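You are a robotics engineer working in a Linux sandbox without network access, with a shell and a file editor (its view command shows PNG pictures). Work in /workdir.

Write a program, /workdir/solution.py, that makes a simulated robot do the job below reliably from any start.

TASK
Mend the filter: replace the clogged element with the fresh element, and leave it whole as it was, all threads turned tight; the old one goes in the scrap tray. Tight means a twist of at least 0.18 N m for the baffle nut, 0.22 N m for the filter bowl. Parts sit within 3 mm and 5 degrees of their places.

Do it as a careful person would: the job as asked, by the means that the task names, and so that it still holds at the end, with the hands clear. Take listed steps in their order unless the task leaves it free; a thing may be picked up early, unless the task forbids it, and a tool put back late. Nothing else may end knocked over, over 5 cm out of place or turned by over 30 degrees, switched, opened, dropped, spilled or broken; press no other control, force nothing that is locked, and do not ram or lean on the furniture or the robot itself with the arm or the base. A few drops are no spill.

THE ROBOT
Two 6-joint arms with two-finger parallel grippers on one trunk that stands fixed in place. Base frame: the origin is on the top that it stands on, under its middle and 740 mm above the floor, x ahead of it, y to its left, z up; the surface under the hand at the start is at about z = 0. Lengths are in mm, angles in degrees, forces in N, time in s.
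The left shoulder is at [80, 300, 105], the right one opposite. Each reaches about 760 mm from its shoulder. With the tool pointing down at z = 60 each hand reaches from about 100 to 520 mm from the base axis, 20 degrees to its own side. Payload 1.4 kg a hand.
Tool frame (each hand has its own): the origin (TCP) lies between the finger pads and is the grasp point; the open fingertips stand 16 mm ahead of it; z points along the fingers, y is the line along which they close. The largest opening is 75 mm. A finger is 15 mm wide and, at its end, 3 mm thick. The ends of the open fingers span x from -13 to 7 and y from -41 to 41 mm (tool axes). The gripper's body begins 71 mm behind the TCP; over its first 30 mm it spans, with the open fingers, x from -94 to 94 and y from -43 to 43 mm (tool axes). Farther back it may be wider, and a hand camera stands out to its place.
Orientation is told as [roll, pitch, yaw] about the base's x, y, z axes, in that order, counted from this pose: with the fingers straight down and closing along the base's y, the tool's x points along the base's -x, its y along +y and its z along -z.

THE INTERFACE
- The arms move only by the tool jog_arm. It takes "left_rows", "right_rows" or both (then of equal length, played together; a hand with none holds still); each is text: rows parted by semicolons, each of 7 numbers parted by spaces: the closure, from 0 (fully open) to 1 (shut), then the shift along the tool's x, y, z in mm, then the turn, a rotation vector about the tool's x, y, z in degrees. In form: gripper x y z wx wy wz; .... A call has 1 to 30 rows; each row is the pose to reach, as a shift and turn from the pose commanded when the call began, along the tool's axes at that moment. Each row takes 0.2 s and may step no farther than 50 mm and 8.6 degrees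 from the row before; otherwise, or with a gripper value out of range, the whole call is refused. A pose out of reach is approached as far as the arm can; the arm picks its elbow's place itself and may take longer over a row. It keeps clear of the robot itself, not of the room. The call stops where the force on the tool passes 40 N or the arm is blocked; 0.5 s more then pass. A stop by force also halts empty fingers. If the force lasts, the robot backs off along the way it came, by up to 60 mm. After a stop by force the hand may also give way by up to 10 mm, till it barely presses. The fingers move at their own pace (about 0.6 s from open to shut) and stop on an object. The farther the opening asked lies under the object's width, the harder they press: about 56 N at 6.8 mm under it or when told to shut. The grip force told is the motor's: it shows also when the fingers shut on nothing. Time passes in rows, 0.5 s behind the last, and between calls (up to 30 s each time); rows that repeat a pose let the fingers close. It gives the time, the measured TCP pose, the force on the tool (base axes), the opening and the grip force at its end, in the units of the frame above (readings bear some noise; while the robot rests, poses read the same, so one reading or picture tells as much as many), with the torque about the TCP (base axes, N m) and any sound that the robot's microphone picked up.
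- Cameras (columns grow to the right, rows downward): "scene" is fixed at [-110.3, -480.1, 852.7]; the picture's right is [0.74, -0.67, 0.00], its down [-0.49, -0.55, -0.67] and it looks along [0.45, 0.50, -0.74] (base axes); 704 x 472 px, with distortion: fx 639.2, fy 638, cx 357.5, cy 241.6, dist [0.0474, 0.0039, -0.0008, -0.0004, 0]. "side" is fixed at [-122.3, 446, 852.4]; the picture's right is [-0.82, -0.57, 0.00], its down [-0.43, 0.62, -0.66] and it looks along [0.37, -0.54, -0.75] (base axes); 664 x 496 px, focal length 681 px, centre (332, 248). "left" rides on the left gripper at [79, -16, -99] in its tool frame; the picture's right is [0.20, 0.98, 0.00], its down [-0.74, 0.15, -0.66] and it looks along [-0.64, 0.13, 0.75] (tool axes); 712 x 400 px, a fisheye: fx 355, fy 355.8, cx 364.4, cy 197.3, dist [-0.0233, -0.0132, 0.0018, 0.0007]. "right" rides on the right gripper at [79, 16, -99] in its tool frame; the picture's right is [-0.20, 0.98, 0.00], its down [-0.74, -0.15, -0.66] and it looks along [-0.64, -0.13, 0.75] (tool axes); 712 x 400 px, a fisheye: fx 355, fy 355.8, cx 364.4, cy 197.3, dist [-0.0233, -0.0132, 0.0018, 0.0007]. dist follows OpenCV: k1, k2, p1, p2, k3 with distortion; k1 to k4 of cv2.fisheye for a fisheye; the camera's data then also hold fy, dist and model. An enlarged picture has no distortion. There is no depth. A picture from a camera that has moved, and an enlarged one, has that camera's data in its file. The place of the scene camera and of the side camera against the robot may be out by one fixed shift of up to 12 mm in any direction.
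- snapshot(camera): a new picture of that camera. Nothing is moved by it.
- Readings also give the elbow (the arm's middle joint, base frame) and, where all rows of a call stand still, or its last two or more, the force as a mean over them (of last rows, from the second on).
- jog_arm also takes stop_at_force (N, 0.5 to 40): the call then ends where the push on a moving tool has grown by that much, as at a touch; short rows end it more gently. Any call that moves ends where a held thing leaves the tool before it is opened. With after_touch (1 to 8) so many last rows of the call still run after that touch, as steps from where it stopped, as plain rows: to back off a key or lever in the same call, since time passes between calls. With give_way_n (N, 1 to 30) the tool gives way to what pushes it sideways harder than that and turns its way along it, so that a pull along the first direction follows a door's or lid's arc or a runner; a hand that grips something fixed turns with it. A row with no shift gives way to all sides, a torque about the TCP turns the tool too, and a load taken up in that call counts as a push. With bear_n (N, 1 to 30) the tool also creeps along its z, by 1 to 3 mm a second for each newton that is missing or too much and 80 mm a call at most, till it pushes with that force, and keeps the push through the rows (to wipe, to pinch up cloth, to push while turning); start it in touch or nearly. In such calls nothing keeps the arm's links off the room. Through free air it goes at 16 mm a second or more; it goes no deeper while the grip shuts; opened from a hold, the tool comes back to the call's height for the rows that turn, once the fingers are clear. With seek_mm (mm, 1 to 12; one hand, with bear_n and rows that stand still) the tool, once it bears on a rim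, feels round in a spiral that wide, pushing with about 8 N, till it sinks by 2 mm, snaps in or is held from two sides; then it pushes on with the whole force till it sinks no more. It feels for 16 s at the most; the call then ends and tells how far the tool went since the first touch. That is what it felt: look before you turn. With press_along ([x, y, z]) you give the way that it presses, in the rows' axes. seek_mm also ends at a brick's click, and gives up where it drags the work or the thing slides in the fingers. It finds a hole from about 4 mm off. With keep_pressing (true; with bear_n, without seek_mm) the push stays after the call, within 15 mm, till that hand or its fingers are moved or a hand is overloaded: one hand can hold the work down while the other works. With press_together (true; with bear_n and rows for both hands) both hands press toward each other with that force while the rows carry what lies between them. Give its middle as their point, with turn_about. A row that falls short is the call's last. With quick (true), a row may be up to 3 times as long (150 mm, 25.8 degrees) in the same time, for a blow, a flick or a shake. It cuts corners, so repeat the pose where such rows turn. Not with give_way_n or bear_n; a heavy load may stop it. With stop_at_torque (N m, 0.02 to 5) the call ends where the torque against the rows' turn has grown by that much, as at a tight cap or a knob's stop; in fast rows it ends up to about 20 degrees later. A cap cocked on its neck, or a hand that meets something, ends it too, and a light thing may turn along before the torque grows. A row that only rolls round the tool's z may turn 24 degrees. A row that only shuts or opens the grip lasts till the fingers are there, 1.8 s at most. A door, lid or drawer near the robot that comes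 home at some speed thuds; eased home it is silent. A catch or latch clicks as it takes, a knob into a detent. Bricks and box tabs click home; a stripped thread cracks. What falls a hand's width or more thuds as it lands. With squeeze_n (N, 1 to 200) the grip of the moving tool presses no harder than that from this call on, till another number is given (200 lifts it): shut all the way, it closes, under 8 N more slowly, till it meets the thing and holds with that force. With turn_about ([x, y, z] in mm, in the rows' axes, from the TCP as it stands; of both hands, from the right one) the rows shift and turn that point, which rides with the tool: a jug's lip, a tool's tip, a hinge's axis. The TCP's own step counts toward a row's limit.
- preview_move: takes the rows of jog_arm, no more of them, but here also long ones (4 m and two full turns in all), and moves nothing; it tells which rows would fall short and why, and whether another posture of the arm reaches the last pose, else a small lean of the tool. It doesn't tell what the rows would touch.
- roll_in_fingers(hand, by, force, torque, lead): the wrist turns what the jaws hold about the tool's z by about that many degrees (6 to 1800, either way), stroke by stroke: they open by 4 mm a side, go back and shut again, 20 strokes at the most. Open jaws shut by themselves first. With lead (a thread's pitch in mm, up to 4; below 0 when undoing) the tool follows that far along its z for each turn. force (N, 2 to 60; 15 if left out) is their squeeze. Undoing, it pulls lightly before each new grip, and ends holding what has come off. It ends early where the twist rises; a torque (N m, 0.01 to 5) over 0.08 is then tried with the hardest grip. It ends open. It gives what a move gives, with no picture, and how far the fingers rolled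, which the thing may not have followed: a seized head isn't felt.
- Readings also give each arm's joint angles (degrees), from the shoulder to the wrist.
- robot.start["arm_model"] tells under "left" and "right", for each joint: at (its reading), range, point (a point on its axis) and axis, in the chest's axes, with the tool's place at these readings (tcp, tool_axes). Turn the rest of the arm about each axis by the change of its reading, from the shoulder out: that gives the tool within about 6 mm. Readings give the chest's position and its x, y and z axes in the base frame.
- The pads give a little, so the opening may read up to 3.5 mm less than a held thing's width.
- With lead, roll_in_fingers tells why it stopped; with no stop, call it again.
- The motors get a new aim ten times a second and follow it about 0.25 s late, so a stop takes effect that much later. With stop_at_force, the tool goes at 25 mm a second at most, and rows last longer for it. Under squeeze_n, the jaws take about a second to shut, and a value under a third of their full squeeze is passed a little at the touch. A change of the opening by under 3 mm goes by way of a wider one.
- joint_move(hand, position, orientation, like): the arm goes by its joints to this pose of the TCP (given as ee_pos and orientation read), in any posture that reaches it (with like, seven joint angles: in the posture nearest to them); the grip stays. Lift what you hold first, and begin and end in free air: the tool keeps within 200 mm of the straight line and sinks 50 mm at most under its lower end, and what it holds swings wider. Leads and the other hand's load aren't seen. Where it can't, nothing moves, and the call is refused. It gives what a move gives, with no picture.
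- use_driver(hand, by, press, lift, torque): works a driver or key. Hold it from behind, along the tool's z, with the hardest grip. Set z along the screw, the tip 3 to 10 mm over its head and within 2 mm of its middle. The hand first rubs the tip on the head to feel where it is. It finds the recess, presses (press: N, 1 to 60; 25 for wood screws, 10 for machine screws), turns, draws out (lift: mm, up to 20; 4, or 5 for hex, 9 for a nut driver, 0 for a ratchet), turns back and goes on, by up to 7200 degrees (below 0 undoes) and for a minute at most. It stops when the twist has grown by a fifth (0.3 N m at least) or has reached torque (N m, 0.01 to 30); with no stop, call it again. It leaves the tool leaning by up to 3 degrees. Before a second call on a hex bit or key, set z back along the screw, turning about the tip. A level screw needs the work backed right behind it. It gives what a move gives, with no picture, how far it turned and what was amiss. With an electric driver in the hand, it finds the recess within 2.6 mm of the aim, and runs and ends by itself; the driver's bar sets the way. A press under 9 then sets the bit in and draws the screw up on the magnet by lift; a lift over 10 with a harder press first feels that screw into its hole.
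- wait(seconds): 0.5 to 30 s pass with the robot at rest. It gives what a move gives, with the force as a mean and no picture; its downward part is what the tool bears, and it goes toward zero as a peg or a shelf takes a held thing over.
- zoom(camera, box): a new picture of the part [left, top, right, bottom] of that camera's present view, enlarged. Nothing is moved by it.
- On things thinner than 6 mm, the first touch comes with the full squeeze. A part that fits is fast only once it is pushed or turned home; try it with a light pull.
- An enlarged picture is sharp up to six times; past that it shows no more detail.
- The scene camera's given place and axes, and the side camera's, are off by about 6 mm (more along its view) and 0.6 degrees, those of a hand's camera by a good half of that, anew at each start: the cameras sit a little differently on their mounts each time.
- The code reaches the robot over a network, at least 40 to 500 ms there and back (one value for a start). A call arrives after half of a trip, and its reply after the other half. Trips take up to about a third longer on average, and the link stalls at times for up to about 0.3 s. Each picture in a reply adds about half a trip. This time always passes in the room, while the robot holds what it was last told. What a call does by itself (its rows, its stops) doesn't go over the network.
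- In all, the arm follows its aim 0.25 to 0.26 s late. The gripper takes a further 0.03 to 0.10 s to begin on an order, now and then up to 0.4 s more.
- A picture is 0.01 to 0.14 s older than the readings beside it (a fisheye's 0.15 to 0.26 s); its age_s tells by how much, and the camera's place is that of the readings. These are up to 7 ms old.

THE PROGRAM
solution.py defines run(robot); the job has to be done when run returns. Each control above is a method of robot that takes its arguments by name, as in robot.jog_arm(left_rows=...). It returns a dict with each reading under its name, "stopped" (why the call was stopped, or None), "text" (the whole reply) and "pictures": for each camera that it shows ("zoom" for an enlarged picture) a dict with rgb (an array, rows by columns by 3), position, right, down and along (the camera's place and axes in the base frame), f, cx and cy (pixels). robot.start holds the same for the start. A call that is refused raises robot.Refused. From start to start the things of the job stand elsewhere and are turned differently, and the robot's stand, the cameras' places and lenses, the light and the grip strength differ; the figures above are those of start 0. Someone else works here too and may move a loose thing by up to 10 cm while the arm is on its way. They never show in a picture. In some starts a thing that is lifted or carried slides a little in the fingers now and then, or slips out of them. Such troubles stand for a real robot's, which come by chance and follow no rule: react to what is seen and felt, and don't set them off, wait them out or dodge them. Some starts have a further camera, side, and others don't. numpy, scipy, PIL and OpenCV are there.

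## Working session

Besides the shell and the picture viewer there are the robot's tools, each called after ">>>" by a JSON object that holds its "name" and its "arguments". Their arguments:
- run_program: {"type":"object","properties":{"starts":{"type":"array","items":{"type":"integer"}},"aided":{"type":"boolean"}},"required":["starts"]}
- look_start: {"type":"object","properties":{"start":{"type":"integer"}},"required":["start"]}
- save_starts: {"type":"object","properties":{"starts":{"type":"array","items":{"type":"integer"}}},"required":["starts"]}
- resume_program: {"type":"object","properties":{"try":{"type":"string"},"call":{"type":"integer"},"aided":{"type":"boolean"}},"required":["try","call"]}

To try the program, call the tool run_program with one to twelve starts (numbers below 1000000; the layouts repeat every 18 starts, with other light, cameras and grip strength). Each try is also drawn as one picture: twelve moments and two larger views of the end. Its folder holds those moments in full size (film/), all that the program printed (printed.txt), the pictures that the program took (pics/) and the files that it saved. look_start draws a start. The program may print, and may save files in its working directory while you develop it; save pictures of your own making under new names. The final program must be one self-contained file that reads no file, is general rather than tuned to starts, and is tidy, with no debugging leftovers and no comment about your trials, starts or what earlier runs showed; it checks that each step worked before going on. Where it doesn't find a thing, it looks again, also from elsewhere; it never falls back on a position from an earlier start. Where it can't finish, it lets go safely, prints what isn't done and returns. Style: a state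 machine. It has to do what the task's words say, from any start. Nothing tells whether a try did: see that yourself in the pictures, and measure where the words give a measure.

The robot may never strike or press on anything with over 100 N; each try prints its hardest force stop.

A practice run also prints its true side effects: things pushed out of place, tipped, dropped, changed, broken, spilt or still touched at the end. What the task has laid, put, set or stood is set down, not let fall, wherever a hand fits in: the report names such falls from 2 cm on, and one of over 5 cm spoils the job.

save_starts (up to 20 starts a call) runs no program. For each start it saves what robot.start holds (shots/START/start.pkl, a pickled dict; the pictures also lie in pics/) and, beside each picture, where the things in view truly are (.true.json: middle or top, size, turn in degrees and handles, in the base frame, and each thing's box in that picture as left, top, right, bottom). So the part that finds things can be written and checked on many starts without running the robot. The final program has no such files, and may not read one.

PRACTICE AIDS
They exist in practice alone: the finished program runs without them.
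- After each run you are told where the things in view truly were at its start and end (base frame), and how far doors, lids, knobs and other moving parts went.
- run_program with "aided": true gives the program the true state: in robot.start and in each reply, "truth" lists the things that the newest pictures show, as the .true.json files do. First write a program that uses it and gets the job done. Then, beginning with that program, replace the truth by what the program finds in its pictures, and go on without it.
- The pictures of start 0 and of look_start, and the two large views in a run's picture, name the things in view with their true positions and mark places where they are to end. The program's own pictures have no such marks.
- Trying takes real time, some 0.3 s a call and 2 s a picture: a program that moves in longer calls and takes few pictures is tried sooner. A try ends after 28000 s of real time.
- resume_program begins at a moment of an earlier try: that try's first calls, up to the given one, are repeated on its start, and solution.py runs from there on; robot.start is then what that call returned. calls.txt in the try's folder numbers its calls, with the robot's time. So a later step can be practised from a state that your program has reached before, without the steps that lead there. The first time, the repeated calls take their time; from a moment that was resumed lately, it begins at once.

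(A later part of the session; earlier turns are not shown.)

```bash
cd /workdir/dev; cat src/06_job.py
```

```text
# ---------------------------------------------------------------- the job

class State(Enum):
    SURVEY = "find the filter, the scrap tray and the fresh element"
    REMOVE_BOWL = "take the filter bowl off"
    REMOVE_NUT = "take the baffle nut off"
    SCRAP_CLOGGED = "put the clogged element in the scrap tray"
    FIT_FRESH = "put the fresh element in"
    FIT_NUT = "screw the baffle nut on tight"
    FIT_BOWL = "screw the filter bowl on tight"
    CHECK_TRAY = "see that the clogged element is still in the scrap tray"
    DONE = "nothing"


ATTEMPTS = 8
FIRM_SQUEEZE = 50.0
GUARD_FORCE = 20.0
FILTER_BOX = grid([-52, 52], [-78, 78], [0, 20])


def fixed_view(picture):
    return View(picture, camera_frame(picture))


def round_about(hand, target, height, leeway):
    """Poses on all sides of the way down to a target."""
    levels = [hand.within_reach(raised(target, share * height)) for share in (0.8, 0.4)] + [target]
    return np.concatenate([pose(leeway * heading(np.arange(0, 360, 90.0))) @ level for level in levels])


class Job:
    """The state machine. A state that meets a setback is entered again and goes on from where things stand."""

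    def __init__(self, robot):
        self.robot = robot
        self.hands = [Hand(robot, side) for side in ("right", "left")]
        self.scene = Scene(self.hands)
        self.last_grip, self.failures = None, Counter()
        self.dropped_on_filter = None  # a part that was last known to be over the stem
        self.made_room = set()         # pairs of parts of which one was moved out of the other's way
        self.states = {State.SURVEY: self.survey, State.REMOVE_BOWL: self.remove_bowl,
                       State.REMOVE_NUT: self.remove_nut, State.SCRAP_CLOGGED: self.scrap_clogged,
                       State.FIT_FRESH: self.fit_fresh, State.FIT_NUT: self.fit_nut,
                       State.FIT_BOWL: self.fit_bowl, State.CHECK_TRAY: self.check_tray}

    def run(self):
        state, setbacks, last_setback = State.SURVEY, Counter(), None
        while state is not State.DONE and setbacks[state] < ATTEMPTS:
            try:
                if last_setback and state is not State.SURVEY:
                    self.recover(last_setback)
                state, last_setback = self.states[state](), None
            except (Setback, self.robot.Refused) as setback:
                last_setback = setback
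                setbacks[state] += 1
                self.failures[self.last_grip] += 1
                print(f"Setback in '{state.value}': {setback}")
        self.withdraw()
        left = [s.value for s in list(State)[list(State).index(state):-1]]
        print("Not done: " + "; ".join(left) if left else "The filter is mended.")

    # ------------------------------------------------------------ the states

    def survey(self):
        scene = self.scene
        if scene.leaflet.frame is None:
            scene.find_leaflet(map(fixed_view, self.robot.start["pictures"].values()), pose(510 * X), 210, 12)
        for hand in self.hands:
            self.rest(hand, 50)
        views = []
        for hand in self.hands:
            views += self.look_round(hand)
            self.calibrate(hand)
        if views:
            scene.find_leaflet(views, scene.leaflet.frame, 42, 6)
        for thing in (scene.tray, scene.fresh):
            if thing.frame is None:
                self.find(thing)
        return State.REMOVE_BOWL

    def remove_bowl(self):
        self.set_aside(self.scene.bowl)
        return State.REMOVE_NUT

    def remove_nut(self):
        self.set_aside(self.scene.nut)
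        return State.SCRAP_CLOGGED

    def scrap_clogged(self):
        self.scrap(self.scene.clogged)
        return State.FIT_FRESH

    def fit_fresh(self):
        part = self.scene.fresh
        if not part.mounted:
            hand = self.put_on(part)
            self.let_go(hand)
            if not self.sits_on_filter(hand, part):
                self.lose(part)
                raise Setback("the fresh element is not on its seat")
        return State.FIT_NUT

    def fit_nut(self):
        self.screw_on(self.scene.nut)
        return State.FIT_BOWL

    def fit_bowl(self):
        self.screw_on(self.scene.bowl)
        return State.CHECK_TRAY

    def check_tray(self):
        self.scrap(self.scene.clogged)
        return State.DONE

    def free_hands(self):
        """Open the fingers that carry nothing."""
        for hand in self.hands:
            if hand.closure > 0.9 and (not hand.load or hand.load.mounted):
                self.let_go(hand)

    def recover(self, setback):
        """After a setback, free the hands and find whatever has gone astray."""
        self.free_hands()
        if isinstance(setback, Obstacle):
            self.review()
        for thing in (self.scene.tray, *self.scene.parts):
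            if thing.frame is None:
                self.find(thing)

    def withdraw(self):
        steps = [partial(self.park, hand) for hand in self.hands if hand.load and not hand.load.mounted]
        for step in (*steps, self.free_hands, *(partial(self.rest, hand) for hand in self.hands)):
            try:
                step()
            except (Setback, self.robot.Refused) as setback:
                print(f"Setback in withdrawing: {setback}")

    # ------------------------------------------------------------ moving

    def lose(self, part):
        """Note that a part is no longer where it was."""
        over_stem = np.linalg.norm((part.middle - self.scene.on_axis(0))[:2]) < 60
        part.mounted, part.frame, self.dropped_on_filter = False, None, part if over_stem else None

    def check(self, hand, stopped):
        """Raise a setback if a move was stopped or the load has left the fingers."""
        part = hand.load
        if part and (hand.opening < part.width - 6 or "left the tool" in (stopped or "")):
            hand.load = None
            if not part.mounted:
                self.lose(part)
            raise Setback(f"the {part.name} has slipped out of the fingers")
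        if stopped:
            raise Setback(f"the {hand.side} hand was stopped: {stopped}")

    def move(self, hand, tools, **options):
        """Go through poses in free air; a hand that does not get to the last one backs off the way it came."""
        way = np.array([hand.tool, *tools])
        stopped = hand.follow(tools, **options)
        self.check(hand, stopped if "left the tool" in (stopped or "") else None)
        gaps = np.linalg.norm((way - hand.tool)[:, :3, 3], axis=1)
        if stopped or gaps[-1] > 15:
            hand.go(way[np.argmax(gaps < max(gaps.min() + 1, 60))], 10)
            raise Obstacle(f"the {hand.side} hand has stopped {gaps[-1]:.0f} mm short")

    def travel(self, hand, goal, wanted=16.0, then=()):
        """Bring a hand to a pose round whatever is in the way; tells whether there was a way."""
        goal = hand.within_reach(goal)
        way = self.scene.route(hand, goal, wanted, then)
        if way is not None and np.abs(difference(goal, hand.tool)).max() > 3:
            self.move(hand, way)
        return way is not None

    def rest(self, hand, wanted=30.0):
        if np.abs(difference(hand.rest, hand.tool)).max() < 30 or self.travel(hand, hand.rest, wanted):
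            return
        if not any(self.travel(hand, lookout, wanted) for lookout in hand.lookouts) or not self.travel(hand, hand.rest):
            raise Setback(f"the {hand.side} hand finds no way back")

    def use(self, hand):
        """Send the other hand out of the way."""
        for other in self.hands:
            if other is not hand:
                self.rest(other)

    def approach(self, stances, height, opening=None):
        """Bring a hand over the first of some stances that the robot can get down to; gives that stance."""
        for leeway, stance in product((7, 2), stances):
            hand, target = stance.hand, stance.frame @ stance.hold
            self.use(hand)
            if "no clear posture" not in hand.preview(target[None]):
                if opening and abs(hand.opening - opening) > 3:
                    hand.open(opening)
                if self.travel(hand, raised(target, height), then=round_about(hand, target, height, leeway)):
                    return stance
        raise NoWay("no hand can get there")

    def lift(self, hand, height):
        self.move(hand, hand.between(hand.tool, hand.within_reach(raised(hand.tool, height)), 10))

    # ------------------------------------------------------------ looking

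    def look_round(self, hand):
        """From a hand's lookouts, find its fingers, its errors and the things on the table; gives the views."""
        scene = self.scene
        self.use(hand)
        if not hand.find_fingers([hand.zoom(apply(hand.tool, finger_edges(hand.opening)[:, :3] * 1.1))
                                  for lookout in hand.lookouts[::-1] if self.travel(hand, lookout, 40)]):
            raise Setback(f"the {hand.side} camera does not show the fingers")
        views = []
        for view in self.lookout_views(hand):
            if scene.filter.frame is None:
                if not scene.spot(view, scene.filter, GOOD_FIT, whole_filter_edges):
                    continue
                for part in scene.assembly()[1:]:
                    scene.mount(part)
            if scene.correct(hand, view, whole_filter_edges):
                views.append(view)
            for thing in (scene.tray, scene.fresh):
                if thing.frame is None:
                    scene.spot(view, thing)
        return views

    def lookout_views(self, hand):
        self.use(hand)
        return (hand.snapshot() for lookout in hand.lookouts if self.travel(hand, lookout, 40))

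    def look_down_at(self, hand, point, back, aside=0):
        """Bring a hand's camera to look down at a point; tells whether it could."""
        azimuth = hand.azimuth(point)
        viewpoint = hand.within_reach(tool_pose(point - back * heading(azimuth + aside / 2), azimuth + aside))
        self.use(hand)
        return self.scene.clearance(hand, viewpoint[None], FULL_OPENING)[0] > 20 and self.travel(hand, viewpoint, 30)

    def hover_over(self, point):
        """Bring the handier camera over a point on the table; gives that hand, or None."""
        hands = sorted(self.hands, key=lambda hand: abs(np.linalg.norm(point - hand.chain.base) - 300))
        return next((hand for hand in hands if self.look_down_at(hand, point * [1, 1, 0] + 130 * Z, 60)), None)

    def calibrate(self, hand):
        """Look at the filter closely and from several sides."""
        if self.scene.filter.frame is None:
            raise Setback("the filter is not to be seen")
        seen = [self.take_bearings(hand, whole_filter_edges) for back, aside in ((130, 0), (85, -50), (85, 50))
                if self.look_down_at(hand, self.scene.on_axis(150), back, aside)]
        if not any(seen):
            raise Setback(f"the {hand.side} hand does not see the filter")

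    def take_bearings(self, hand, edges=None):
        margin = 1 + np.sqrt(hand.tool_spread().diagonal()[:2].max()) / 15
        return self.scene.correct(hand, hand.zoom(apply(self.scene.filter.frame, FILTER_BOX * margin)), edges)

    def sits_on_filter(self, hand, part):
        """Tell whether a hand that is by the filter sees a part on it."""
        view = hand.zoom(apply(self.scene.filter.frame, np.r_[FILTER_BOX, part.skin() + part.seat * Z]))
        self.scene.correct(hand, view)
        level = self.scene.level_on_filter(view, part)
        return level is not None and level < part.seat + 12

    def close_view(self, hand, point, size):
        return hand.zoom(point + grid([-size, size], [-size, size], [-20, 30]))

    def look_at(self, hand, thing):
        """Look for a thing where it should be; tells whether it still is there, and finds it if not."""
        scene, before, place = self.scene, thing.frame, thing.middle
        view = self.close_view(hand, place, 1.5 * thing.blob.radius + 20)
        if scene.confirm(view, thing):
            scene.ruled_out[thing].clear()
            return True
        thing.frame = None
        if scene.spot(view, thing) or scene.spot(hand.snapshot(), thing):
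            return np.abs(difference(thing.frame, before)).max() < 10
        scene.ruled_out[thing].append(place * [1, 1, 0])
        self.find(thing)
        return False

    def wide_views(self):
        for hand in self.hands:
            yield from self.lookout_views(hand)
        for hand in self.hands:
            self.rest(hand)
        for camera in self.robot.start["pictures"].keys() - {"left", "right"}:
            yield fixed_view(self.robot.snapshot(camera=camera)["pictures"][camera])

    def review(self):
        """See where the loose parts are now."""
        unseen, views = self.scene.loose_parts(), self.wide_views()
        while unseen and (view := next(views, None)):
            unseen = [part for part in unseen if not self.scene.spot(view, part)]

    def find(self, thing):
        """Search for a thing: on the filter, in wide views, then closely wherever they show a patch like it."""
        scene, patches = self.scene, []
        if thing is self.dropped_on_filter:
            hand = min(self.hands, key=lambda hand: np.linalg.norm(hand.tool[:3, 3] - scene.on_axis(0)))
            if self.look_down_at(hand, scene.on_axis(160), 70) and self.sits_on_filter(hand, thing):
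                thing.backed_off = thing.thread.whole if thing.thread else 0.0
                scene.mount(thing)
                return
        for view in self.wide_views():
            if scene.spot(view, thing):
                return
            patches += enumerate(scene.patches(view, thing)[:3])
        seen = []
        for _, patch in sorted(patches, key=lambda ranked_patch: ranked_patch[0]):
            if len(seen) < 8 and all(np.linalg.norm(patch - other) > 40 for other in seen):
                seen.append(patch)
                hand = self.hover_over(patch)
                if hand and scene.spot(self.close_view(hand, patch + 20 * Z, 80), thing, GOOD_FIT + 0.05):
                    return
        scene.ruled_out[thing].clear()
        raise Setback(f"the {thing.name} is not to be seen")

    # ------------------------------------------------------------ taking and placing

    def grips(self, part, destination):
        """The ways to take a part up, best first; those that do not serve at its destination count for less."""
        scene, stances = self.scene, []
        if part.fallen:
            return ranked(stance for hand in self.hands for stance in scene.fallen_stances(hand, part))
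        foot = part.frame[:3, 3]
        for hand, tilt in product(self.hands, TILTS):
            hold = part.hold(tilt)
            here = scene.stances(hand, part, hold, foot)
            there = here and scene.stances(hand, part, hold, destination)
            reach = np.linalg.norm([foot, destination] - hand.chain.base, axis=1).mean()
            penalty = 0.09 * abs(tilt) + 0.008 * reach + 3 * self.failures[part, hand, tilt] + (0 if there else 9)
            ceiling = min(there[0].merit, ROOMY) if there else ROOMY
            stances += [stance._replace(merit=min(stance.merit, ceiling) + 0.01 * stance.merit - penalty)
                        for stance in here]
        return ranked(stances)

    def reach_for(self, part, destination):
        """Bring a hand's open fingers over a part; gives the stance."""
        stance = self.approach(self.grips(part, destination), part.lift, part.opening)
        self.last_grip = part, stance.hand, round(tilt_of(stance.hold))
        return stance

    def descend_on(self, hand, part, grasp):
        self.move(hand, hand.between(hand.tool, hand.within_reach(raised(grasp, 0.7 * part.lift)), 10))
        self.move(hand, hand.between(hand.tool, grasp, 5), stop_at_force=GUARD_FORCE)

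    def grip(self, hand, part, grasp, squeeze):
        """Shut the fingers on a part that they are round."""
        hand.settle(grasp, 2.5 if part.mounted else 1.5)
        hand.close(squeeze)
        if abs(hand.opening - (part.waist[1] if part.fallen else part.width)) > 3.5:
            raise Setback(f"the grip on the {part.name} is {hand.opening:.0f} mm wide")
        across = hand.tool[:3, 1]
        hand.take(part, pose(across * (across @ (hand.tool - part.frame)[:3, 3])) @ part.frame)

    def grip_mounted(self, part, destination):
        """Grip a part that is on the filter; gives the stance."""
        self.scene.mount(part)
        stance = self.reach_for(part, destination)
        hand, grasp = stance.hand, stance.frame @ stance.hold
        if not self.take_bearings(hand):
            raise Setback(f"the {hand.side} hand does not see the filter")
        self.descend_on(hand, part, grasp)
        self.take_bearings(hand)
        self.grip(hand, part, grasp, part.squeeze)
        return stance

    def pick_up(self, part, destination):
        """Take a part from the table, unless it is found not to be where it was."""
        stance, before = self.reach_for(part, destination), part.frame
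        hand = stance.hand
        if self.look_at(hand, part):
            part.frame = part.frame @ np.linalg.inv(before) @ stance.frame
            grasp = part.frame @ stance.hold
            way = round_about(hand, grasp, part.lift, 2)
            if hand.passes(way) == len(way):
                self.descend_on(hand, part, grasp)
                self.grip(hand, part, grasp, part.squeeze)
                self.lift(hand, 40)
                self.scene.gauge(hand)

    def fetch(self, part, destination):
        """Get a part into a hand, with a hold that serves at its destination; gives the hand."""
        for _ in range(12):
            hand = self.scene.holder(part)
            if part.mounted:
                self.lift_off(self.grip_mounted(part, destination).hand)
            elif not hand:
                try:
                    self.pick_up(part, destination)
                except NoWay:
                    if not self.make_room(part):
                        self.scene.ruled_out[part].append(part.middle * [1, 1, 0])
                        self.lose(part)
                        raise
            elif abs(excess_tilt(hand.hold)) > 8 or not self.scene.stances(hand, part, hand.hold, destination):
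                self.park(hand)
            else:
                return hand
        raise Setback(f"no hand can carry the {part.name} to its place")

    def lift_off(self, hand):
        """Lift a loose part clear of the filter."""
        part = hand.load
        part.mounted = False
        for _ in range(3):
            if part.frame[2, 3] > part.clear - 3:
                return
            self.lift(hand, part.clear - part.frame[2, 3] + 1)
            self.scene.gauge(hand)

    def lower(self, hand, frame):
        """Bring the load down until it rests at about a pose; gives how much higher it rests."""
        part = hand.load
        near = raised(frame, 4) @ hand.hold
        self.move(hand, hand.between(hand.tool, near, 8), stop_at_force=GUARD_FORCE)
        hand.settle(near, 1.0)
        self.check(hand, hand.jog(np.zeros((10, 6)), **hand.bear(4)))
        return part.frame[2, 3] - frame[2, 3]

    def let_go(self, hand):
        """Open the fingers and draw them up clear of what they held."""
        part = hand.load
        hand.open(part.opening if part else FULL_OPENING)
        if part and part.mounted:
            self.scene.mount(part)
        self.lift(hand, part.lift if part else 45)

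    def set_down(self, hand, frame):
        part = hand.load
        self.scene.gauge(hand)
        if self.lower(hand, frame) > 9:
            self.lift(hand, 40)
            raise Obstacle(f"something lies under the {part.name}")
        self.let_go(hand)
        part.frame = upright(frame[:3, 3] * [1, 1, 0])
        self.look_at(hand, part)

    def park(self, hand):
        """Set the load down as nearly upright as the fingers can lean; it rights itself when let go."""
        leaning = pose(axes=rotation(excess_tilt(hand.hold) * Y))
        leaning = raised(leaning, -apply(leaning, hand.load.skin())[:, 2].min())
        stances = self.scene.parking(hand, leaning @ hand.hold)
        self.set_down(hand, self.approach(stances, 35).frame @ leaning)

    def make_room(self, part):
        """Move a near neighbour away from a part that no hand can get at; tells whether there was one."""
        gaps = {other: np.linalg.norm(other.middle - part.middle) for other in self.scene.loose_parts()
                if other is not part and (other, part) not in self.made_room}
        other = min(gaps, key=gaps.get, default=None)
        if other is None or gaps[other] > 200:
            return False
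        self.pick_up(other, other.frame[:3, 3] * [1, 1, 0])
        if hand := self.scene.holder(other):
            self.made_room.add((other, part))
            self.park(hand)
        return True

    def scrap(self, part):
        """Put a part in the scrap tray, unless a close look shows that it is there."""
        scene = self.scene
        for _ in range(5):
            if scene.in_tray(part):
                hand = self.hover_over(part.middle)
                if hand and self.look_at(hand, scene.tray) and self.look_at(hand, part) and scene.in_tray(part):
                    return
            else:
                hand = self.fetch(part, scene.tray_floor())
                stance = self.approach(scene.stances(hand, part, hand.hold, scene.tray_floor()), 60)
                if self.look_at(hand, scene.tray):
                    self.set_down(hand, upright(scene.tray_floor(), yaw_of(stance.frame)))
        raise Setback(f"the {part.name} is not in the scrap tray")

    def put_on(self, part):
        """Bring a part down over the stem until it rests on its seat or on its thread; gives the hand."""
        scene, seat = self.scene, self.scene.on_axis(part.seat)
        hand = self.fetch(part, seat)
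        home = self.approach(scene.stances(hand, part, hand.hold, seat), part.clear - part.seat).frame
        if not self.take_bearings(hand):
            self.park(hand)
            raise Setback(f"the {hand.side} hand does not see the filter")
        scene.gauge(hand)
        hand.settle(hand.within_reach(raised(home, part.clear - part.seat) @ hand.hold), 1.5)
        part.backed_off = part.thread.whole if part.thread else 0.0
        if self.lower(hand, raised(home, part.level - part.seat)) > (7 if part.thread else 11):
            self.lift_off(hand)
            raise Setback(f"the {part.name} does not go down on the filter")
        part.mounted = True
        return hand

    # ------------------------------------------------------------ threads

    def turn(self, hand, yaw, step=7.9, **options):
        """Turn the gripped part along its thread until the tool has a yaw; gives why it stopped, or None."""
        part, start = hand.load, hand.yaw
        turns = np.linspace(0, yaw - start, int(np.ceil(abs(yaw - start) / step)) + 1)[1:]
        rises = np.outer(turns / 360 * part.thread.pitch, Z)
        tools = displacement(np.c_[rises, np.outer(turns, Z)], self.scene.on_axis(0)) @ hand.tool
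        stopped = hand.follow(tools, quick=step > 8, **options)
        part.backed_off += hand.yaw - start
        self.check(hand, None)
        return stopped

    def regrip(self, hand, hold, yaw, squeeze, look):
        """Let go of a part on the filter, swing round it and grip it again."""
        part = hand.load
        hand.open(part.opening)
        self.scene.mount(part)
        grasps = upright(part.frame[:3, 3], np.linspace(hand.yaw, yaw, int(abs(yaw - hand.yaw) / 22) + 2)[1:]) @ hold
        self.check(hand, hand.follow(grasps, hold=2, quick=True))
        if look:
            self.take_bearings(hand)
        self.grip(hand, part, grasps[-1], squeeze)

    def comes_up(self, hand):
        """Pull lightly at the gripped part; tells whether it follows."""
        before = hand.tool[2, 3]
        self.check(hand, hand.go(raised(hand.tool, 12), 5, hold=2))
        if hand.tool[2, 3] - before > 3.5:
            return True
        self.check(hand, hand.go(raised(hand.tool, -12), 10))
        return False

    def set_aside(self, part):
        hand = self.unscrew(part) if part.mounted else self.scene.holder(part)
        if hand:
            self.park(hand)

    def unscrew(self, part):
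        """Turn a part back stroke by stroke until it comes off; gives the hand."""
        _, hand, _, hold = self.grip_mounted(part, self.scene.on_axis(part.seat))
        low, high, _ = self.scene.stroke(hand, part, hold)
        blocked = False
        for count in range(int(2 * part.thread.whole / (high - low))):
            nearly_off = part.backed_off > 0.9 * part.thread.whole
            if (nearly_off or blocked) and self.comes_up(hand):
                self.lift_off(hand)
                return hand
            if count:
                self.regrip(hand, hold, low, part.squeeze, count % 6 == 0)
            if count or nearly_off:
                blocked = self.turn(hand, high, 15, stop_at_torque=0.25)
            else:
                self.check(hand, self.turn(hand, high))
        raise Setback(f"the {part.name} does not come off")

    def screw_on(self, part):
        """Set a part on its thread, run it down stroke by stroke and tighten it."""
        scene, whole = self.scene, part.thread.whole
        hand = self.grip_mounted(part, scene.on_axis(part.seat)).hand if part.mounted else self.put_on(part)
        hold = part.hold(tilt_of(hand.hold))
        low, high, _ = scene.stroke(hand, part, hold)
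        if part.backed_off > whole - 90:
            if hand.yaw < low + 40:
                self.regrip(hand, hold, high, part.squeeze, False)
            self.check(hand, self.turn(hand, low, **hand.bear(4)))
            if self.comes_up(hand):
                self.lift_off(hand)
                raise Setback(f"the thread of the {part.name} has not caught")
        frictions = [0.0]
        for count in range(int(2 * whole / (high - low))):
            self.regrip(hand, hold, high, part.squeeze, count % 6 == 0)
            near = part.backed_off < high - low + 120
            if not self.turn(hand, low, 7.9 if near else 15, stop_at_torque=0.1 if near else 0.2):
                frictions.append(hand.twist)
            elif self.tighten(hand, hold, min((low + high) / 2 + 40, high), np.median(frictions)):
                jammed = part.backed_off > whole / 3
                self.let_go(hand)
                if jammed:
                    self.unscrew(part)
                    raise Setback(f"the {part.name} has jammed short of its seat")
                return
        raise Setback(f"the {part.name} does not come tight")

    def tighten(self, hand, hold, yaw, friction):
        """Turn a seated part on in small steps; tells whether the twist has risen to what is wanted."""
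        part = hand.load
        self.regrip(hand, hold, yaw, FIRM_SQUEEZE, False)
        twists = []
        for _ in range(24):
            self.check(hand, self.turn(hand, hand.yaw - 3.5, hold=3))
            twists.append(hand.twist - max(friction, 0.0))
            wanted = max(part.thread.torque, np.mean(twists[:2]) + 0.12)
            if np.mean(twists[-2:]) > wanted or twists[-1] > wanted + 0.08:
                return True
        return False


def run(robot):
    Job(robot).run()
```

```bash
cd /workdir/dev; cat src/04_arm.py
```

```text
# ---------------------------------------------------------------- arms

class Chain:
    """The kinematics of one arm as its joint readings tell them."""

    def __init__(self, model, chest):
        self.moving = [i for i, axis in enumerate(model["axis"]) if any(axis)]
        self.home = np.array(model["at"], float)[self.moving]
        self.limits = np.array(model["range"], float)[self.moving]
        self.points = apply(chest, model["point"])[self.moving]
        self.axes = unit(np.array(model["axis"], float)[self.moving]) @ chest[:3, :3].T
        self.tool = chest @ pose(model["tcp"], Rotation.from_matrix(np.array(model["tool_axes"]).T).as_matrix())
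        self.base = self.points[0] * [1, 1, 0]

    def forward(self, angles):
        """For rows of joint angles: the tool poses, the joints' places and the tool's Jacobians."""
        link = np.eye(4)
        points, axes = [], []
        for point, axis, angle in zip(self.points, self.axes, (angles - self.home).T):
            link = link @ pose(point, rotation(np.outer(angle, axis))) @ pose(-point)
            points.append(link[:, :3, :3] @ point + link[:, :3, 3])
            axes.append(link[:, :3, :3] @ axis)
        tools, points, axes = link @ self.tool, np.stack(points, 1), np.stack(axes, 1)
        shifts = np.radians(np.cross(axes, tools[:, None, :3, 3] - points))
        return tools, points, np.concatenate([shifts, axes], 2).swapaxes(1, 2)

    def inverse(self, tools):
        """Joint angles for tool poses, and which of the poses they do reach."""
        angles = np.tile(self.home, (len(tools), 1))
        swing = bearing(tools[:, :3, 3] - self.base)
        angles[:, 0] = swing * np.sign(self.axes[0, 2])
        angles[:, -1] = wrapped(yaw_of(tools) - swing) * np.sign(self.axes[-1, 2])
        for _ in range(14):
            now, _, jacobian = self.forward(angles)
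            error = difference(tools, now)
            if np.abs(error).max() < 0.01:
                break
            transposed = jacobian.swapaxes(1, 2)
            step = np.linalg.solve(transposed @ jacobian + 1e-3 * np.eye(6), transposed @ error[..., None])[..., 0]
            angles += step / np.maximum(1, np.abs(step).max(1, keepdims=True) / 25)
        return angles, np.abs(error).max(1) < 0.5


ERROR_SPREAD = spread_of(*[2.5] * 6, 15, 15, 6, *[0.7] * 3, *[0.2] * 3)
PLAY = slice(9, 15)
ELBOW_ROOM = 180.0
GIVE = 2.1  # how far the arm yields to each newton of an upward push


def finger_thickness(z):
    return 3 + 0.29 * (14 - z)


def finger_back(z):
    return -5 - 0.85 * (FINGERTIP - z)


def finger_distance(points, opening):
    """Roughly the signed distance of points, in tool axes, from the two wedge-shaped fingers and their rail."""
    x, y, z = points[..., 0], np.abs(points[..., 1]) - opening / 2, points[..., 2]
    faces = [x - 7, 0.76 * (finger_back(z) - x), -y, y - finger_thickness(z), z - FINGERTIP, -90 - z]
    return np.minimum(np.maximum.reduce(faces), block(51, 46, -110, -63)(points + 43 * X))


def finger_edges(opening):
    edges = []
    for side in (1, -1):
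        def at(x, out, z):
            return [x, side * (opening / 2 + out), z]
        edges += [line(at(-7.6, 0.1, 13), at(-35.7, 1.2, -20), Z - X, DARK, 1.5),
                  line(at(7, 3.1, 13), at(7, 7.2, -10), side * Y, DARK, 1.0),
                  line(at(7, 9.4, -16), at(7, 17.7, -36), side * Y, DARK, 1.5),
                  line(at(6.5, 0.5, 16), at(6.5, 1.7, 16), Z, DARK, 0.3),
                  line(at(5, 0, 15.4), at(-3, 0, 15.4), Z, DARK, 1.0)]
    return np.concatenate(edges)


def hand_points(opening, camera):
    """Points, in tool axes, all over the fingers, the gripper's body, and its camera on a boom."""
    fingers = [(x, side * (opening / 2 + out), z)
               for z in (16, 6, -6, -20, -36, -54, -71) for side in (1, -1) for out in (0, finger_thickness(z))
               for x in np.linspace(7, finger_back(z), 2 + int((16 - z) / 25))]
    return np.r_[fingers, grid(np.linspace(-94, 6, 6), span(43, 21.5), [-71]), grid([-96, 8], span(45, 45), [-100]),
                 np.linspace([0, 0, -105], camera[:3, 3], 4), apply(camera, grid([-16, 16], [-16, 16], [2, -30]))]


class Hand:
    """One arm with its gripper and camera, moved in true poses.

    Its errors are an offset for each joint, a shift of its base, and some play that changes as
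    it moves. They are kept in a Kalman filter, which is fed with pictures of the air filter.
    """

    def __init__(self, robot, side):
        start = robot.start
        self.robot, self.side = robot, side
        self.chain = Chain(start["arm_model"][side], pose(start["chest position"], np.array(start["chest axes"]).T))
        self.errors, self.spread = np.zeros(15), ERROR_SPREAD.copy()
        self.angles = self.chain.home
        self.closure = 0.0
        self.pressed_to = np.inf  # the height that was commanded last, if the tool bears on something above it
        self.load = None   # the part in the fingers
        self.hold = None   # the tool's pose in that part's frame
        self.read(start)
        self.mount = np.linalg.inv(self.reading) @ camera_frame(start["pictures"][side])
        self.lens = View(start["pictures"][side], np.eye(4), np.ones(3))
        self.gains = []    # the white balances of its wide views
        inward = -np.sign(self.chain.base[1])
        self.rest = tool_pose(self.chain.base + 200 * heading(-45 * inward) + 145 * Z, -45 * inward)
        self.lookouts = [tool_pose(self.chain.base + 200 * heading(5 * inward) + 145 * Z, yaw * inward)
                         for yaw in (100, 60, 15)]

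    def read(self, reply):
        axes = Rotation.from_euler("xyz", reply[self.side + "_orientation"], degrees=True).as_matrix()
        self.reading = pose(reply[self.side + "_ee_pos"], axes @ FINGERS_DOWN)
        self.opening = reply[self.side + "_gripper_width"]
        self.twist = reply[self.side + "_moment"][2]
        angles = self.chain.inverse(self.reading[None])[0][0]
        kept = np.exp(-np.linalg.norm(angles - self.angles) / 40)
        self.errors[PLAY] *= kept
        self.spread[PLAY] *= kept
        self.spread[:, PLAY] *= kept
        self.spread[PLAY, PLAY] += (1 - kept ** 2) * ERROR_SPREAD[PLAY, PLAY]
        self.angles = angles
        self.locate()

    def locate(self):
        tools, _, jacobians = self.chain.forward(self.angles[None] + self.errors[:6])
        self.tool = pose(tools[0, :3, 3] + self.errors[6:9] + self.errors[9:12],
                         rotation(self.errors[12:]) @ tools[0, :3, :3])
        self.sensitivity = np.c_[jacobians[0], np.eye(6)[:, :3], np.eye(6)]
        if self.load:
            self.load.frame = self.tool @ np.linalg.inv(self.hold)

    def tool_spread(self):
        return self.sensitivity @ self.spread @ self.sensitivity.T

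    def learn(self, fit):
        """Take in a fit in which a fixed thing seemed displaced about the TCP: in truth the tool is."""
        before = self.tool_spread()
        gain = self.spread @ self.sensitivity.T @ np.linalg.inv(before)
        seen = np.linalg.inv(displacement(fit.change, self.tool[:3, 3])) @ self.tool
        self.spread -= gain @ (before - fit.spread) @ gain.T
        for _ in range(2):
            self.errors += gain @ difference(seen, self.tool)
            self.locate()

    def find_fingers(self, views):
        """Tell from the fingers' outline in some views where the camera really sits on the hand."""
        edges, fits = finger_edges(self.opening), []
        for view in views:
            tool = view.frame @ np.linalg.inv(self.mount)
            shifts = grid(span(11, 0.7), span(11, 0.7), [0]) @ view.frame[:3, :3].T
            shift = shifts[contrasts(view, moved_edges(tool, edges), pose(shifts), 0.7).argmax()]
            fit = fit_edges(view, lambda frame: moved_edges(frame, edges), tool, spread_of(4, 4, 4, 0.35, 0.35, 0.35),
                            view.eye, np.r_[shift, 0, 0, 0])
            if fit.quality > 0.45:
                fits.append(difference(np.linalg.inv(fit.frame) @ view.frame, self.mount))
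        if fits:
            self.mount = displacement(np.median(fits, 0), self.mount[:3, 3]) @ self.mount
        return bool(fits)

    def take(self, part, frame):
        """Note that the fingers hold a part that has this pose."""
        hold = np.linalg.inv(frame) @ self.tool
        self.load, self.hold = part, upright(0 * Z, -yaw_of(hold)) @ hold
        self.locate()

    def finger_distance(self, points):
        return finger_distance(local(self.tool, points), self.opening)

    def solve(self, tools):
        """The joint readings at which the tool truly has these poses, and how far they are from the joints' ends."""
        plain = pose(tools[:, :3, 3] - self.errors[6:9] - self.errors[9:12],
                     rotation(-self.errors[12:]) @ tools[:, :3, :3])
        angles, reached = self.chain.inverse(plain)
        angles = angles - self.errors[:6]
        margin = np.minimum(angles - self.chain.limits[:, 0], self.chain.limits[:, 1] - angles)
        return angles, np.where(reached, (margin - [5, 5, 20, 2.5, 5, 5]).min(1), -100)

    def joints_at(self, tools):
        angles, slack = self.solve(tools)
        return self.chain.forward(angles + self.errors[:6])[1] + self.errors[6:9], slack

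    def azimuth(self, point):
        return bearing(point - self.chain.base)

    def yaw_at(self, tools):
        """The yaw of tool poses, counted on from the way that the arm points."""
        swing = self.azimuth(tools[..., :3, 3])
        return swing + wrapped(yaw_of(tools) - swing)

    @property
    def yaw(self):
        return self.yaw_at(self.tool)

    def within_reach(self, tool, spare=0.0):
        """The same pose, leaning away from the shoulder no more than the wrist's range calls for."""
        pivot = (tool @ np.linalg.inv(self.hold) if self.load else tool)[:3, 3]
        turns = np.outer(np.arange(0, 40, 1.5), np.cross(heading(self.azimuth(pivot)), Z))
        leaning = displacement(np.c_[0 * turns, turns], pivot) @ tool
        slack = np.minimum(self.solve(leaning)[1], self.solve(raised(leaning, 5))[1])
        return leaning[np.minimum(slack, spare + 0.1).argmax()] if slack.max() > 0 else tool

    def at_ease(self, tool):
        """Nearly the same pose, where the arm has room to pass: not close to its shoulder, and within reach."""
        cramp = max(ELBOW_ROOM - np.linalg.norm((tool[:3, 3] - self.chain.base)[:2]), 0)
        return self.within_reach(pose(cramp * heading(self.azimuth(tool[:3, 3]))) @ tool, 2.0)

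    def between(self, start, goal, step):
        """Poses along the straight way between two, near enough to each other for one row each."""
        ends = np.array([start, goal])
        yaws = self.yaw_at(ends)
        leans = turn_of(rotation(np.outer(-yaws, Z)) @ ends[:, :3, :3] @ FINGERS_DOWN)
        turn = np.hypot(yaws[1] - yaws[0], np.linalg.norm(leans[1] - leans[0]))
        count = int(np.ceil(max(np.linalg.norm(goal[:3, 3] - start[:3, 3]) / step, turn / 7.7, 1e-3)))
        share = (np.arange(count)[:, None] + 1) / count
        position, yaw, lean = (a + share * (b - a) for a, b in (ends[:, :3, 3], yaws, leans))
        return pose(position, rotation(yaw * Z) @ rotation(lean) @ FINGERS_DOWN)

    def rows_to(self, readings):
        """Shifts and turns from the pose last commanded; the turns go on smoothly past half a turn."""
        commanded = raised(self.reading, min(self.pressed_to - self.reading[2, 3], 0))
        steps = np.linalg.inv(commanded) @ readings
        turns = turn_of(steps)
        for before, turn in zip(turns, turns[1:]):
            if np.linalg.norm(turn - before) > 180:
                turn -= 360 * unit(turn)
        return np.c_[steps[:, :3, 3], turns]

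    def in_words(self, rows):
        text = "; ".join(" ".join(f"{value:.3f}" for value in (self.closure, *row)) for row in rows)
        return {self.side + "_rows": text}

    def preview(self, tools):
        """What the robot says of a way through true poses; it knows where it would meet itself."""
        readings = self.chain.forward(self.solve(tools)[0])[0]
        return self.robot.preview_move(**self.in_words(self.rows_to(readings)))["text"]

    def passes(self, tools):
        """Through how many of some true poses the robot would get."""
        short = re.search(r"fall short: row (\d+)", self.preview(tools))
        return int(short[1]) - 1 if short else len(tools)

    def follow(self, tools, hold=1, **options):
        """Move through true poses, one in each row; gives why the arm stopped, or None."""
        readings = self.chain.forward(self.solve(tools)[0])[0]
        for first in range(0, len(readings), 23):
            rows = self.rows_to(readings[first:first + 23])
            stopped = self.jog(np.r_[rows, np.tile(rows[-1], (hold, 1))], **options)
            miss = difference(readings[first:first + 23][-1], self.reading)
            if not stopped and first + 23 < len(readings) and np.linalg.norm(miss / [15, 15, 15, 4, 4, 4]) > 1:
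                stopped = "it has fallen short"
            if stopped:
                return stopped
        return None

    def jog(self, rows, **options):
        reply = self.robot.jog_arm(**self.in_words(rows), **options)
        self.read(reply)
        if "bear_n" in options and not reply["stopped"]:
            self.pressed_to = self.reading[2, 3] - GIVE * np.clip(reply[self.side + "_ft_force"][2], 0, 9)
        elif rows.any() or reply["stopped"]:
            self.pressed_to = np.inf
        return reply["stopped"]

    def go(self, goal, step=20.0, **options):
        """Move straight to a true pose."""
        return self.follow(self.between(self.tool, goal, step), **options)

    def settle(self, goal, tolerance):
        """Make up for the joints' friction, which leaves the tool short of its goal."""
        for _ in range(2):
            miss = difference(goal, self.tool)
            if np.linalg.norm(miss[:3]) > tolerance or np.linalg.norm(miss[3:5]) > tolerance:
                self.go(goal)

    def bear(self, force):
        """The options for a move in which the tool keeps pushing straight down."""
        return {"bear_n": force, "press_along": [round(float(v), 3) for v in -self.tool[2, :3]]}

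    def open(self, width):
        self.closure, self.load = 1 - min(width / FULL_OPENING, 1), None
        self.jog(np.zeros((1, 6)))

    def close(self, squeeze):
        self.closure = 1.0
        self.jog(np.zeros((1, 6)), squeeze_n=squeeze)

    def snapshot(self):
        picture = self.robot.snapshot(camera=self.side)["pictures"][self.side]
        view = View(picture, self.tool @ self.mount)
        self.gains.append(view.gain)
        return view

    def zoom(self, points):
        """An enlarged view of some points, or the whole view where they lie outside it."""
        pixels = self.lens.project(local(self.tool @ self.mount, points))
        low, high = pixels.min(0) - 8, pixels.max(0) + 8
        excess = np.maximum(high - low - 440, 0) / 2
        low, high = np.maximum(low + excess, 0), np.minimum(high - excess, self.lens.size)
        if (high - low).min() < 20:
            return self.snapshot()
        picture = self.robot.zoom(camera=self.side, box=[int(v) for v in (*low, *high)])["pictures"]["zoom"]
        return View(picture, self.tool @ self.mount, np.median(self.gains, 0) if self.gains else None)
```

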